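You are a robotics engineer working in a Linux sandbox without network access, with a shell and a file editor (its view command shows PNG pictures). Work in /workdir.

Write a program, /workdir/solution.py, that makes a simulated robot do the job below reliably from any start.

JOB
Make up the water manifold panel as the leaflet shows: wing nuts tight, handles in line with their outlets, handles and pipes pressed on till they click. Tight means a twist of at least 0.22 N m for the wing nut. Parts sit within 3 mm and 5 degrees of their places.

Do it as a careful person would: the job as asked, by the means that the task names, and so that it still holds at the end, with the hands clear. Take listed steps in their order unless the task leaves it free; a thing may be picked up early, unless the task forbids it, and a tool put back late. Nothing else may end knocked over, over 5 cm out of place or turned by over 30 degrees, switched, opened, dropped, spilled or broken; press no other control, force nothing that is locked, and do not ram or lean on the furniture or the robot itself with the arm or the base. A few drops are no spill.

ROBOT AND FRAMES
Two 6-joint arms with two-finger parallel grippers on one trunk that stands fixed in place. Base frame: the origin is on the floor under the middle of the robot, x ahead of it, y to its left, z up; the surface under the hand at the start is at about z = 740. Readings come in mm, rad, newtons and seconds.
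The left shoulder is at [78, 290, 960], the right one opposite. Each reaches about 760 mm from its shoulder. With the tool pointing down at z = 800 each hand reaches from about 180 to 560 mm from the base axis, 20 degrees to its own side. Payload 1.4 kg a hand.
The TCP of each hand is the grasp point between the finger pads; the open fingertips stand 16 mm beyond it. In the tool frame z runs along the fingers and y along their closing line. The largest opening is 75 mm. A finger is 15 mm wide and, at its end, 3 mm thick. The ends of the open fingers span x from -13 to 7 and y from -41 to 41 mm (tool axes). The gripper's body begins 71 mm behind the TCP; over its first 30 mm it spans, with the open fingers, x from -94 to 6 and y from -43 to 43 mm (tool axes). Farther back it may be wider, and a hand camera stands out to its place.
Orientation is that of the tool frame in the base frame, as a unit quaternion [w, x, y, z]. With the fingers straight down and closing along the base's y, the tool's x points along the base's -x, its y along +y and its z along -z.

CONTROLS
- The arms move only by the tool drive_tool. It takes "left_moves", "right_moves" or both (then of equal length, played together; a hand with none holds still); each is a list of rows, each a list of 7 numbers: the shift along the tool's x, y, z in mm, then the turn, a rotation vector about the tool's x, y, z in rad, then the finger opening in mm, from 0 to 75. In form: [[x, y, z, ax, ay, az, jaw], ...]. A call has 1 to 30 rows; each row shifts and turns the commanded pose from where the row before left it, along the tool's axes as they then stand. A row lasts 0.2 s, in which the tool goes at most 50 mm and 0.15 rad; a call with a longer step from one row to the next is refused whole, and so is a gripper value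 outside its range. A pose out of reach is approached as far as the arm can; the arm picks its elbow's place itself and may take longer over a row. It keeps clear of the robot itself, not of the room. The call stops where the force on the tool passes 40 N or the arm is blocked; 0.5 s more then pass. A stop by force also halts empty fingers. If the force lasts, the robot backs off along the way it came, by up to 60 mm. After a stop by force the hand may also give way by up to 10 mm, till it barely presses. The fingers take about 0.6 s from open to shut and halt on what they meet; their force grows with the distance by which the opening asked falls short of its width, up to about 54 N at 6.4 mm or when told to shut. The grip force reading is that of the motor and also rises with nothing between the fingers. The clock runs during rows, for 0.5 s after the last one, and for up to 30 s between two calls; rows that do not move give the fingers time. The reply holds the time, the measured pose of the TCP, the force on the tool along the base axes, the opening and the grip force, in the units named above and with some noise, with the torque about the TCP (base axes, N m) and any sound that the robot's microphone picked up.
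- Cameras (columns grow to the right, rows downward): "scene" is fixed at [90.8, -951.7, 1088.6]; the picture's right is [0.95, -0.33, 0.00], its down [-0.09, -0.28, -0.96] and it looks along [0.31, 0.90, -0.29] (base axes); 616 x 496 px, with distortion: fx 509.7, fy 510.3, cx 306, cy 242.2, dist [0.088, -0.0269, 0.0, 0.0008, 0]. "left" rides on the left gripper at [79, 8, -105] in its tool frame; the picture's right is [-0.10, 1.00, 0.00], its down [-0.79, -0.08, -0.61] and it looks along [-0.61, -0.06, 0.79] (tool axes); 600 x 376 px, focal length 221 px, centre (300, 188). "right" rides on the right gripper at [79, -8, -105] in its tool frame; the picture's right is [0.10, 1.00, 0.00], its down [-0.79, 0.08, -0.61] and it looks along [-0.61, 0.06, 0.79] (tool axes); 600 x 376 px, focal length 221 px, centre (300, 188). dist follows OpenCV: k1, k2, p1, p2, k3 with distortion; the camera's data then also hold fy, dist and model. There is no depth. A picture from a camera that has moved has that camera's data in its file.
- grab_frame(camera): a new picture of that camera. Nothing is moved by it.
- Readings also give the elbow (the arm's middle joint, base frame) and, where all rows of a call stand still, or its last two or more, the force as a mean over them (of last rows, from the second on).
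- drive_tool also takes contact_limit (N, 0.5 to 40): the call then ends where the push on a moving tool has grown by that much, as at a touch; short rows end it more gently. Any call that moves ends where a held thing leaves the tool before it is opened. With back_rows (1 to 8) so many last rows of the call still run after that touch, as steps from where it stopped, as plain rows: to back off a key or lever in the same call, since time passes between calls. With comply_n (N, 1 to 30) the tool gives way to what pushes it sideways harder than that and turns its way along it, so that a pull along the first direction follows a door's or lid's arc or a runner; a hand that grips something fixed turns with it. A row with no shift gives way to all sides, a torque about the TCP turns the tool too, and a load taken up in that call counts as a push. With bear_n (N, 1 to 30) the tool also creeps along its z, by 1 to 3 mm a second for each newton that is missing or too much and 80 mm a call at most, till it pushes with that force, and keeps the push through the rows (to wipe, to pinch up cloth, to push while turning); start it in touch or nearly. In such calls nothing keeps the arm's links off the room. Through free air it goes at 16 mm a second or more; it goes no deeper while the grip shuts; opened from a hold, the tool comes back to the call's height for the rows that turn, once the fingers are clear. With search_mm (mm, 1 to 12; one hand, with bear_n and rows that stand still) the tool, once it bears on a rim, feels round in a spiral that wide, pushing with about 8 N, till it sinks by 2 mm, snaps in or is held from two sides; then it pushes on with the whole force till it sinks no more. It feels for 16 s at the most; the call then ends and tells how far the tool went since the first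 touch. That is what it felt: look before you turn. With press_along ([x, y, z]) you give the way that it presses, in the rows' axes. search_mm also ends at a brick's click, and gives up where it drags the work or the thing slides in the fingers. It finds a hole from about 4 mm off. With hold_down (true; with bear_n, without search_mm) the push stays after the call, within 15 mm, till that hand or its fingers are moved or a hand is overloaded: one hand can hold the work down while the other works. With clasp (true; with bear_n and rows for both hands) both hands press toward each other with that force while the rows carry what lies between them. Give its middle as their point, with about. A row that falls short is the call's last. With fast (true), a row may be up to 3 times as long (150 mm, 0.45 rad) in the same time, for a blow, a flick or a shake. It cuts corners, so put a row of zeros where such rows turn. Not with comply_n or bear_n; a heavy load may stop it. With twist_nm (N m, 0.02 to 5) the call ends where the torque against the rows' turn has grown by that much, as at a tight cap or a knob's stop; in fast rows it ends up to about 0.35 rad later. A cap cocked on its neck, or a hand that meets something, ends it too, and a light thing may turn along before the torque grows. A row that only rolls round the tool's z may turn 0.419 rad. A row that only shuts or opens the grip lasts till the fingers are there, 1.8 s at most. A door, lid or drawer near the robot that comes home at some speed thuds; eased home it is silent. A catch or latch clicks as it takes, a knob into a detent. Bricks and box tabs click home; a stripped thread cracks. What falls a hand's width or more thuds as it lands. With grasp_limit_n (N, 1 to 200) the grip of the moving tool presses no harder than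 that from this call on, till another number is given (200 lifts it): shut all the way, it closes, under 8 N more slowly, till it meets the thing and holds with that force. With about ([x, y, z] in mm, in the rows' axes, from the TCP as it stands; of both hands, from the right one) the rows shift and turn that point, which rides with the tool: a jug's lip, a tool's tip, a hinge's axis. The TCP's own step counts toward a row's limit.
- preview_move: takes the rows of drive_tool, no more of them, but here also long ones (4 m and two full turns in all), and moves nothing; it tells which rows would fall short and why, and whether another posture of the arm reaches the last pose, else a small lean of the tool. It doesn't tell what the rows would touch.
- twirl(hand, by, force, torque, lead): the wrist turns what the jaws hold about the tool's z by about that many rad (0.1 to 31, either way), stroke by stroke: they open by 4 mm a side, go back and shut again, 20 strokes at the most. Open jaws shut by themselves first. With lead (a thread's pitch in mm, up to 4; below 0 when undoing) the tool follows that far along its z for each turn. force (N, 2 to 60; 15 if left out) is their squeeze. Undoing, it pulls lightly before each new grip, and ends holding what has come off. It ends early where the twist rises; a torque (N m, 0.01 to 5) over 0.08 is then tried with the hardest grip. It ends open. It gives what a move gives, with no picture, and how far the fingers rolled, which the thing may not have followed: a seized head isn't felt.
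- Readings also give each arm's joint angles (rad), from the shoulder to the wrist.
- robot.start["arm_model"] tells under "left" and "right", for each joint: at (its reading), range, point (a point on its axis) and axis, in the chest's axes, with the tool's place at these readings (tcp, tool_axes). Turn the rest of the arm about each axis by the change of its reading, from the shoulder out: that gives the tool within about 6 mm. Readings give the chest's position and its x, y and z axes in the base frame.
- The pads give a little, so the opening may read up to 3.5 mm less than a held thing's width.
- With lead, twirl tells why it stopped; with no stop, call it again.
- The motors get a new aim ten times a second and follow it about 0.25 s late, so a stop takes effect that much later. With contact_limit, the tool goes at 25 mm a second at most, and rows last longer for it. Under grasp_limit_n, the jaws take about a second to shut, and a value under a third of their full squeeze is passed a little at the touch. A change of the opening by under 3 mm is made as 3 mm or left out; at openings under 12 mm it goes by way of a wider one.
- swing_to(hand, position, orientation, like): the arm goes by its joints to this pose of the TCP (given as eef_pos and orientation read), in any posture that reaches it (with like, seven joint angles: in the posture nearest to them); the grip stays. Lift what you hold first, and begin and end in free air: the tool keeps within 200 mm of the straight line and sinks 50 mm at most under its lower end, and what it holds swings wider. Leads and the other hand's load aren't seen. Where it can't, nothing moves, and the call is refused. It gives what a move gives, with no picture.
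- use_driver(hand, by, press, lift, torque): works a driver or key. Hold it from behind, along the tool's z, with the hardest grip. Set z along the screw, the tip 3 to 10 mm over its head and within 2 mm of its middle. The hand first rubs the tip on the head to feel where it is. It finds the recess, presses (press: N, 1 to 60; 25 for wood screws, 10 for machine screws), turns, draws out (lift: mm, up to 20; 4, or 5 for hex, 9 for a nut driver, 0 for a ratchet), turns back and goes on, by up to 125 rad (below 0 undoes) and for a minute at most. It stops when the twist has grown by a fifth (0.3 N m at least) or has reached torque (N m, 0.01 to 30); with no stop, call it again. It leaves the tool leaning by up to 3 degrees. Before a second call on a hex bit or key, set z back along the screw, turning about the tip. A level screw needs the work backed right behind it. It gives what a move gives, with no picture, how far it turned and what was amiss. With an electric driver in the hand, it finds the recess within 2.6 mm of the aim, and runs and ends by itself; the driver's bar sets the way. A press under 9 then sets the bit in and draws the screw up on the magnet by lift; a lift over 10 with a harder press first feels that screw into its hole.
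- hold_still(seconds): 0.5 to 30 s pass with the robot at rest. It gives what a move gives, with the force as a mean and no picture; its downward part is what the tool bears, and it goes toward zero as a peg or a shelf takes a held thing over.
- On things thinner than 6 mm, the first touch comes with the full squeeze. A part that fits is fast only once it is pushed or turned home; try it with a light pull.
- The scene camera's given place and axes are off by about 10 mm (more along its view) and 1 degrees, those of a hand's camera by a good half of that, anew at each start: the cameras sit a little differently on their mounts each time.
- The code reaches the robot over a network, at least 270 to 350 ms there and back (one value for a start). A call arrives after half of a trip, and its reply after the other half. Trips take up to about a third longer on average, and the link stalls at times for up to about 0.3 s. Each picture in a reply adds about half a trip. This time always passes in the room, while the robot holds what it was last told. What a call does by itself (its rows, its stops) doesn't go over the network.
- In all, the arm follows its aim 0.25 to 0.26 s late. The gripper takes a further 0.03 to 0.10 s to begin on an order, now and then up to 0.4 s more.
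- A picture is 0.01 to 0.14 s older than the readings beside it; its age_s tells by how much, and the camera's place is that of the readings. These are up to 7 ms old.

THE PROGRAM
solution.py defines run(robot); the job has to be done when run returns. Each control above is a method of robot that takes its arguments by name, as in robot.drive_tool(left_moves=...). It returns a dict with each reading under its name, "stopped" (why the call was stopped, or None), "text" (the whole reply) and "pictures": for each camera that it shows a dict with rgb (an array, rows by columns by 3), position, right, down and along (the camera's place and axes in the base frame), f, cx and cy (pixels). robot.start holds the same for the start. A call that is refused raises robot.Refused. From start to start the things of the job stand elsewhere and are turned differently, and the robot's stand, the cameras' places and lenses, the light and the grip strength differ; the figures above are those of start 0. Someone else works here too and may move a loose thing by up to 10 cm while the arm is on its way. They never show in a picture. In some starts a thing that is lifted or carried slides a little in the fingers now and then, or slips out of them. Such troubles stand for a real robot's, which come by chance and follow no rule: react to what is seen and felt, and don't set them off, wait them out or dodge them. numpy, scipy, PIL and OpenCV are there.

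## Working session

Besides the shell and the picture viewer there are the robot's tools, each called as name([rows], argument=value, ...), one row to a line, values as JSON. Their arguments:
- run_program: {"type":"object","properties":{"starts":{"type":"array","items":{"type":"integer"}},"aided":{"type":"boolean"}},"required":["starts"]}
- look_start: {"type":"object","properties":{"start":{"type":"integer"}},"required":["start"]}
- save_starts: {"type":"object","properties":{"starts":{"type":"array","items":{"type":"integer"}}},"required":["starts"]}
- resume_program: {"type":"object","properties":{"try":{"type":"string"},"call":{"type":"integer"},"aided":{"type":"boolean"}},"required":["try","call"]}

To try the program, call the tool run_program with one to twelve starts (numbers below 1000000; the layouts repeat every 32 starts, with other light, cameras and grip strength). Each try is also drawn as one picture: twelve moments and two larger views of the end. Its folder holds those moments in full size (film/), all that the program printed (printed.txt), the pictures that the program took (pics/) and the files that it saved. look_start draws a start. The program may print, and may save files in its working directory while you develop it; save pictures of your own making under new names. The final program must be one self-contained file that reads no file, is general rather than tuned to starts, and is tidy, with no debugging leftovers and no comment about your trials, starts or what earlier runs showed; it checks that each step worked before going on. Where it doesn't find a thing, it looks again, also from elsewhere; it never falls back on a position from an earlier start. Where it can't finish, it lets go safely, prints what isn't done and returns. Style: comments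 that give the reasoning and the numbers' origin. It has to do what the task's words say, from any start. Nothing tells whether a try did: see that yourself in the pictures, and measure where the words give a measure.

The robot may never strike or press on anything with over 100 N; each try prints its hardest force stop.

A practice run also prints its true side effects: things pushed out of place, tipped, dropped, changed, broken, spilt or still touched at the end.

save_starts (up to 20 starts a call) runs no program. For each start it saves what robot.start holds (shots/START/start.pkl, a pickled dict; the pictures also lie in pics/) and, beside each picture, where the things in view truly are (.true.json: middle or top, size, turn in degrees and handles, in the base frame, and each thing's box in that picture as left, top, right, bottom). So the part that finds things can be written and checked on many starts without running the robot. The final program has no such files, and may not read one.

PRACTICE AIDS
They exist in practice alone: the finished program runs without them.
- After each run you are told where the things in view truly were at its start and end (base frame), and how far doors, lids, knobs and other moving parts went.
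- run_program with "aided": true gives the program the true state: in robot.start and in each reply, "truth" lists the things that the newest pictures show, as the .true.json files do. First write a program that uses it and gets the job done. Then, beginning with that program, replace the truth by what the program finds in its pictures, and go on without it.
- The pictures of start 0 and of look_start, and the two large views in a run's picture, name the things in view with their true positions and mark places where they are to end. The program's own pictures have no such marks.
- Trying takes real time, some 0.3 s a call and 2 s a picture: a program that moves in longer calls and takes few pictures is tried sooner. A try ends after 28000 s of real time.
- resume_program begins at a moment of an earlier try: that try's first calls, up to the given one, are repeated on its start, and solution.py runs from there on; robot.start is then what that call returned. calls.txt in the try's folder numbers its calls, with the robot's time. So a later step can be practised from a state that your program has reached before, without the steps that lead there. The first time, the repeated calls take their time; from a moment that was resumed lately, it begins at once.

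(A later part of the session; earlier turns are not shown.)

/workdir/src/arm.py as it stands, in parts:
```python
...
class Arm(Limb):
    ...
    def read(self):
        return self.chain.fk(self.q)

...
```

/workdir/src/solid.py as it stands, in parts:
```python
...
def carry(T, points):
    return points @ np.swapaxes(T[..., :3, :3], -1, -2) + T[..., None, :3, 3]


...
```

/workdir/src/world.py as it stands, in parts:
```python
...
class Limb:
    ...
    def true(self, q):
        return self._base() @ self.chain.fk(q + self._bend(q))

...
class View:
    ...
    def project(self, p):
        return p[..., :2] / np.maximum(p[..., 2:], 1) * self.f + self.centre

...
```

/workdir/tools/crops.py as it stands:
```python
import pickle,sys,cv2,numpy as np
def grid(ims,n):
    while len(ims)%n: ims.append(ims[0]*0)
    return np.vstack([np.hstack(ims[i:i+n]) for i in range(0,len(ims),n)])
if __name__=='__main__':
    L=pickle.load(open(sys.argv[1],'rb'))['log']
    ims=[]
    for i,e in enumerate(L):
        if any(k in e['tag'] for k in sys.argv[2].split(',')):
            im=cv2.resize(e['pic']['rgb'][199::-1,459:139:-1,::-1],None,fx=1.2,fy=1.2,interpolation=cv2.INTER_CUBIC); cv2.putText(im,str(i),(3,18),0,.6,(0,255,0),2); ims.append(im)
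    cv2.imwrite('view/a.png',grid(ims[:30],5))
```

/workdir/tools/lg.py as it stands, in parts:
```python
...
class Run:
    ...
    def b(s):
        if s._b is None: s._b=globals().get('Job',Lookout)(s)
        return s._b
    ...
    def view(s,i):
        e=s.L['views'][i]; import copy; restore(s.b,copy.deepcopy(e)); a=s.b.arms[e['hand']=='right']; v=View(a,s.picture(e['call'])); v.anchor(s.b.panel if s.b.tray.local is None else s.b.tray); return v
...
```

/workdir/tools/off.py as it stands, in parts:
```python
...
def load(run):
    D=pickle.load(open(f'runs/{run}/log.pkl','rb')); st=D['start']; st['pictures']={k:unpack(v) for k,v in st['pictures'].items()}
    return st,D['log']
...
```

View /workdir/view/a.png

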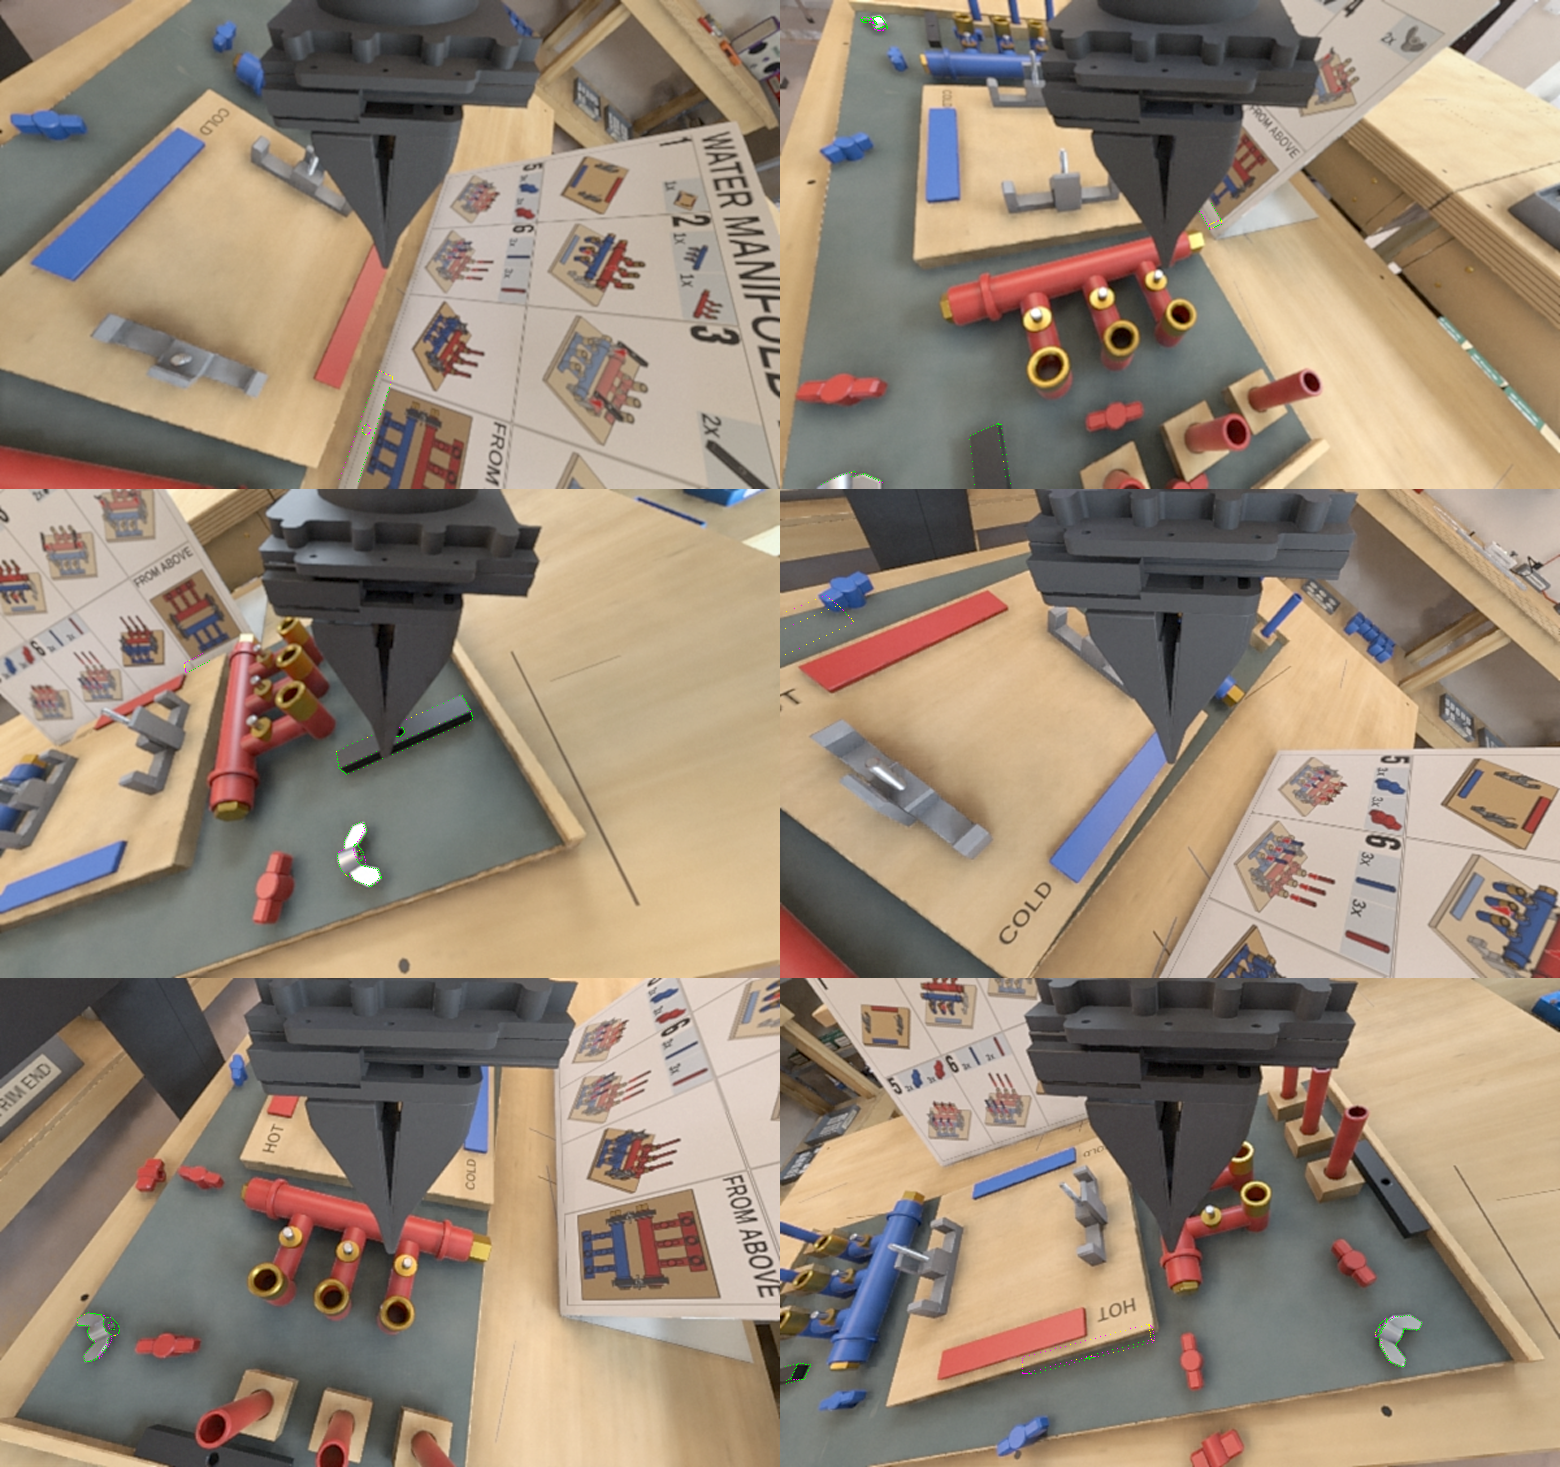

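```bash
cd /workdir && cat > /tmp/v.py <<'E'
exec(open('tools/lg.py').read().split("if __name__")[0])
ims=[]
for name,I in (('019_start15',[13,14]),('019_start5',[14]),('019_start13',[14])):
    r=Run(name)
    for i in I:
        v=r.view(i); im=cv2.resize(v.rgb[...,::-1],None,fx=1.3,fy=1.3)
        for x,z,c in ((180,-14,(0,0,255)),(200,-14,(0,255,0)),(220,-14,(255,0,0))):
            P=carry(inv(v.camera)@r.b.tray.T,np.array([[x,y,z] for y in range(-300,301,20)],float)); P=P[P[:,2]>30]
            for u in v.project(P): cv2.circle(im,tuple((u*1.3).astype(int)),2,c,-1)
        ims.append(im[::-1,::-1].copy())
cv2.imwrite('view/a.png',grid(ims,2))
E
OMP_NUM_THREADS=1 python3 /tmp/v.py; python3 - <<'E'
import json,glob
for n in range(32):
    f=glob.glob(f'/workdir/shots/{n}/pics/*scene.true.json')
    if f:
        t=json.load(open(f[0])); t=t if isinstance(t,list) else t.get('things',t)
        print(n,[ (x['name'],x.get('centre')) for x in t if 'leaf' in x['name']], end=';')
E
```

```text
0 [];1 [];2 [];3 [];4 [];5 [];6 [];7 [];8 [];9 [];10 [];11 [];12 [];13 [];15 [];16 [];17 [];18 [];19 [];20 [];21 [];22 [];23 [];24 [];25 [];26 [];27 [];28 [];29 [];30 [];31 [];
```

View /workdir/view/a.png

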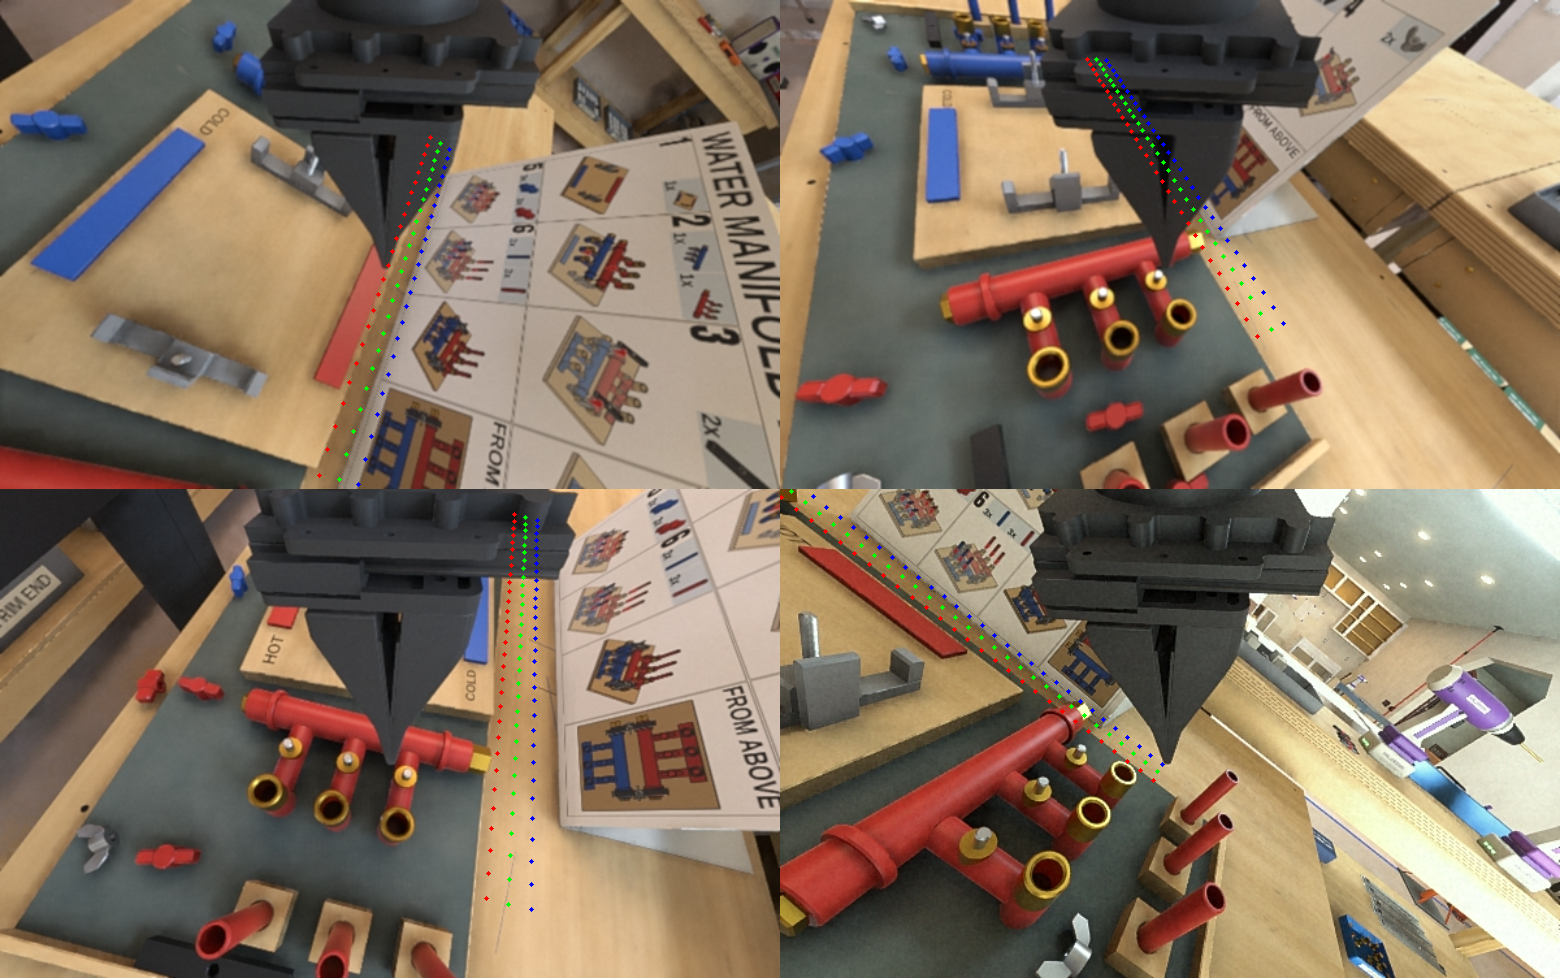

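```bash
cd /workdir && cat tools/plantest.py; python3 - <<'E'
import json,glob,numpy as np
for n in range(32):
    th={}
    for f in glob.glob(f'/workdir/shots/{n}/pics/*.true.json'):
        t=json.load(open(f)); t=t if isinstance(t,list) else t.get('things',t)
        for x in t: th[(x['name'],tuple(np.round(x['centre'])))]=x
    if not th: continue
    pp=sorted([x['centre'] for x in th.values() if 'red pipe' in x['name']])
    if len(pp)<3: print(n,'few'); continue
    pp=np.array(pp); ex=pp[2]-pp[0]; ex/=np.linalg.norm(ex); ey=np.cross([0,0,1],ex); o=pp[0]-5*ex+346*ey
    pan=[x for x in th.values() if 'panel' in x['name']][0]
    out=[(x['name'][:8],round((x['centre']-o)@ex),round((x['centre']-o)@ey),round(x['centre'][2]),round(x['tilt'])) for x in th.values() if ('handle' in x['name'] or 'nut' in x['name'] or 'bar' in x['name']) and (x['centre']-o)@ex>135]
    print(n,'tray',o[:2].round(),'panel',round((pan['centre']-o)@ex),round((pan['centre']-o)@ey),out)
E
```

```text
exec(open("/workdir/tools/lg.py").read().split("if __na"+"me")[0])
import copy
def truth_of(n):
    out={}
    for f in sorted(glob.glob(f'shots/{n}/pics/*.true.json')):
        for t in json.load(open(f))['things']: out[(t['name'],tuple(t['centre']))]=t
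    return list(out.values())
Zr=lambda a: rot(UP*np.radians(a))
def true_pose(t):
    n,p,y=t['name'],np.array(t['centre']),t['yaw']; col=RED if 'red' in n or 'hot' in n else BLUE
    if 'panel' in n: return 'panel',pose(Zr(y+90),[*p[:2],BOARD_Z])
    if 'manifold' in n: k=1 if col==RED else -1; R=Zr(y+90*k); return n,pose(R,[*(p-R@[36*k,6.3,0])[:2],773])
    if 'bar' in n: return n,pose(Zr(y+90),[*p[:2],754])
    if 'handle' in n: R=Zr(y+90)@rot([np.radians(t['tilt']),0,0]); return n.replace('valve ',''),pose(R,p-R@[0,0,9])
    if 'nut' in n: R=Zr(y)@rot([np.radians(t['tilt']),0,0]); return n,pose(R,p-R@[0,0,10])
    return n.replace(' stub',''),pose(None,p-[0,0,45])
class Fake:
    def __init__(s,n): s.start=pickle.load(open(f'shots/{n}/start.pkl','rb'))
def setup(b,n):
    tr=[true_pose(t) for t in truth_of(n)]; left=list(b.parts); c=spread(UP,.01,.01,1,1)
    for p in b.parts: p.local=None; p.carrier=None; p.fitted=False
    rp=sorted([T[:3,3] for m,T in tr if m=='red pipe'],key=lambda p:p[0]); d=rp[-1]-rp[0]; R=rot(UP*np.arctan2(d[1],d[0]))
    b.tray.put(pose(R,rp[0]-R@[5,-346,0]),c)
    for m,T in tr:
        if m=='panel': b.panel.put(T,c)
        elif 'pipe' not in m: p=[p for p in left if p.name==m][0]; left.remove(p); p.put(T,c)
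    for s,col in ((1,BLUE),(-1,RED)):
        for p,(x,y) in zip(b.pipes[col],RACK): p.put(b.tray.T@pose(None,[x,s*y,0]),c)
if __name__=='__main__':
  b=None
  for n in eval(sys.argv[1]):
    if n==14: continue
    if b is None: t=time.time(); b=Bench(Fake(n)); print('built',time.time()-t,[p.kind.grips.shape[:2] for p in b.parts[::2]])
    setup(b,n); out=[]; t=time.time(); c=spread(UP,.01,.01,1,1)
    def do(parts,seats,rise,tag):
        seats=list(seats)
        for p in parts:
            if p.local is None: continue
            s=''
            for k in range(5):
                r=b.route(p,b.panel.T@np.array(seats),lambda arm,rel,T,o: pose_costs(arm,rel,T,o,rise))
                if k==0: s+='%.0f'%r.cost
                if r.cost>=NEVER: s+='!!!%s'%p.middle.round(); break
                s+=r.arm.hand[0]+'%d>%d'%(np.degrees(lean_of(p.T@r.pick)),np.degrees(lean_of(r.target@r.grip)))
                p.put(r.settled,c)
                if r.goal is not None: seats.pop(r.goal); break
            if len(sys.argv)<3 or float(s.split('!')[0].split('l')[0].split('r')[0])>float(sys.argv[2]): out.append(tag+s)
    for col,k in ((RED,1),(BLUE,-1)): do([b.manifolds[col]],[pose(None,[k*SEAT_X,0,SEAT_Z])],50,'M')
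    do(b.bars,[pose(None,[0,s*STUD_Y,BAR_Z]) for s in (1,-1)],40,'B')
    for nut,s in zip(b.nuts,(1,-1)): do([nut],[pose(Zr(a),[0,s*STUD_Y,STUD_TOP-2]) for a in range(0,180,30)],15,'N')
    for col,k in ((RED,1),(BLUE,-1)): do(b.handles[col],[pose(None,[k*(SEAT_X+STEM_X),y,SEAT_Z+STEM_FOOT]) for y in BRANCHES],25,'H')
    for col,k in ((RED,1),(BLUE,-1)): do(b.pipes[col],[pose(None,[k*(SEAT_X+SOCKET_X),y,SEAT_Z+SOCKET_TOP-20]) for y in BRANCHES],35,'P')
    print(n,b.panel.T[:2,3].round(),'%.0fs'%(time.time()-t),' '.join(out),flush=True)
0 tray [ 441. -132.] panel -1 -1 []
1 tray [ 501. -228.] panel -2 -1 []
2 tray [ 378. -255.] panel 1 -1 []
3 tray [ 393. -239.] panel 0 -1 []
4 tray [ 485. -125.] panel -1 -1 [('red valv', 175, -22, 754, 28)]
5 tray [ 488. -175.] panel 20 -10 []
6 tray [ 391. -104.] panel 0 -1 []
7 tray [ 451. -208.] panel -1 -2 []
8 tray [547. -94.] panel 0 -1 []
9 tray [ 503. -106.] panel 0 -2 []
10 tray [ 435. -121.] panel 1 -1 []
11 tray [ 491. -180.] panel -2 -1 []
12 tray [ 510. -263.] panel -1 -1 []
13 tray [ 539. -224.] panel -1 -1 []
15 tray [ 500. -147.] panel 42 -7 []
16 tray [392. -96.] panel -1 -1 []
17 tray [ 448. -201.] panel 1 -2 []
18 tray [ 440. -189.] panel 0 -1 [('blue val', 174, 55, 758, 43)]
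19 tray [490. -39.] panel -47 9 []
20 tray [493. -66.] panel -1 -1 []
21 tray [440. -89.] panel 0 -1 []
22 tray [ 487. -102.] panel 1 -1 []
23 tray [547. -94.] panel 1 -1 []
24 tray [ 540. -189.] panel 0 -1 []
25 tray [ 488. -110.] panel 1 -1 []
26 tray [446. -67.] panel 1 -1 []
27 tray [490. -89.] panel 0 -1 [('red valv', 138, -301, 763, 0)]
28 tray [540. -89.] panel 0 -1 []
29 tray [485. -44.] panel -1 -1 [('blue val', 202, 361, 748, 87)]
30 tray [495. -99.] panel 0 -1 []
31 tray [ 445. -268.] panel 1 -1 []
```

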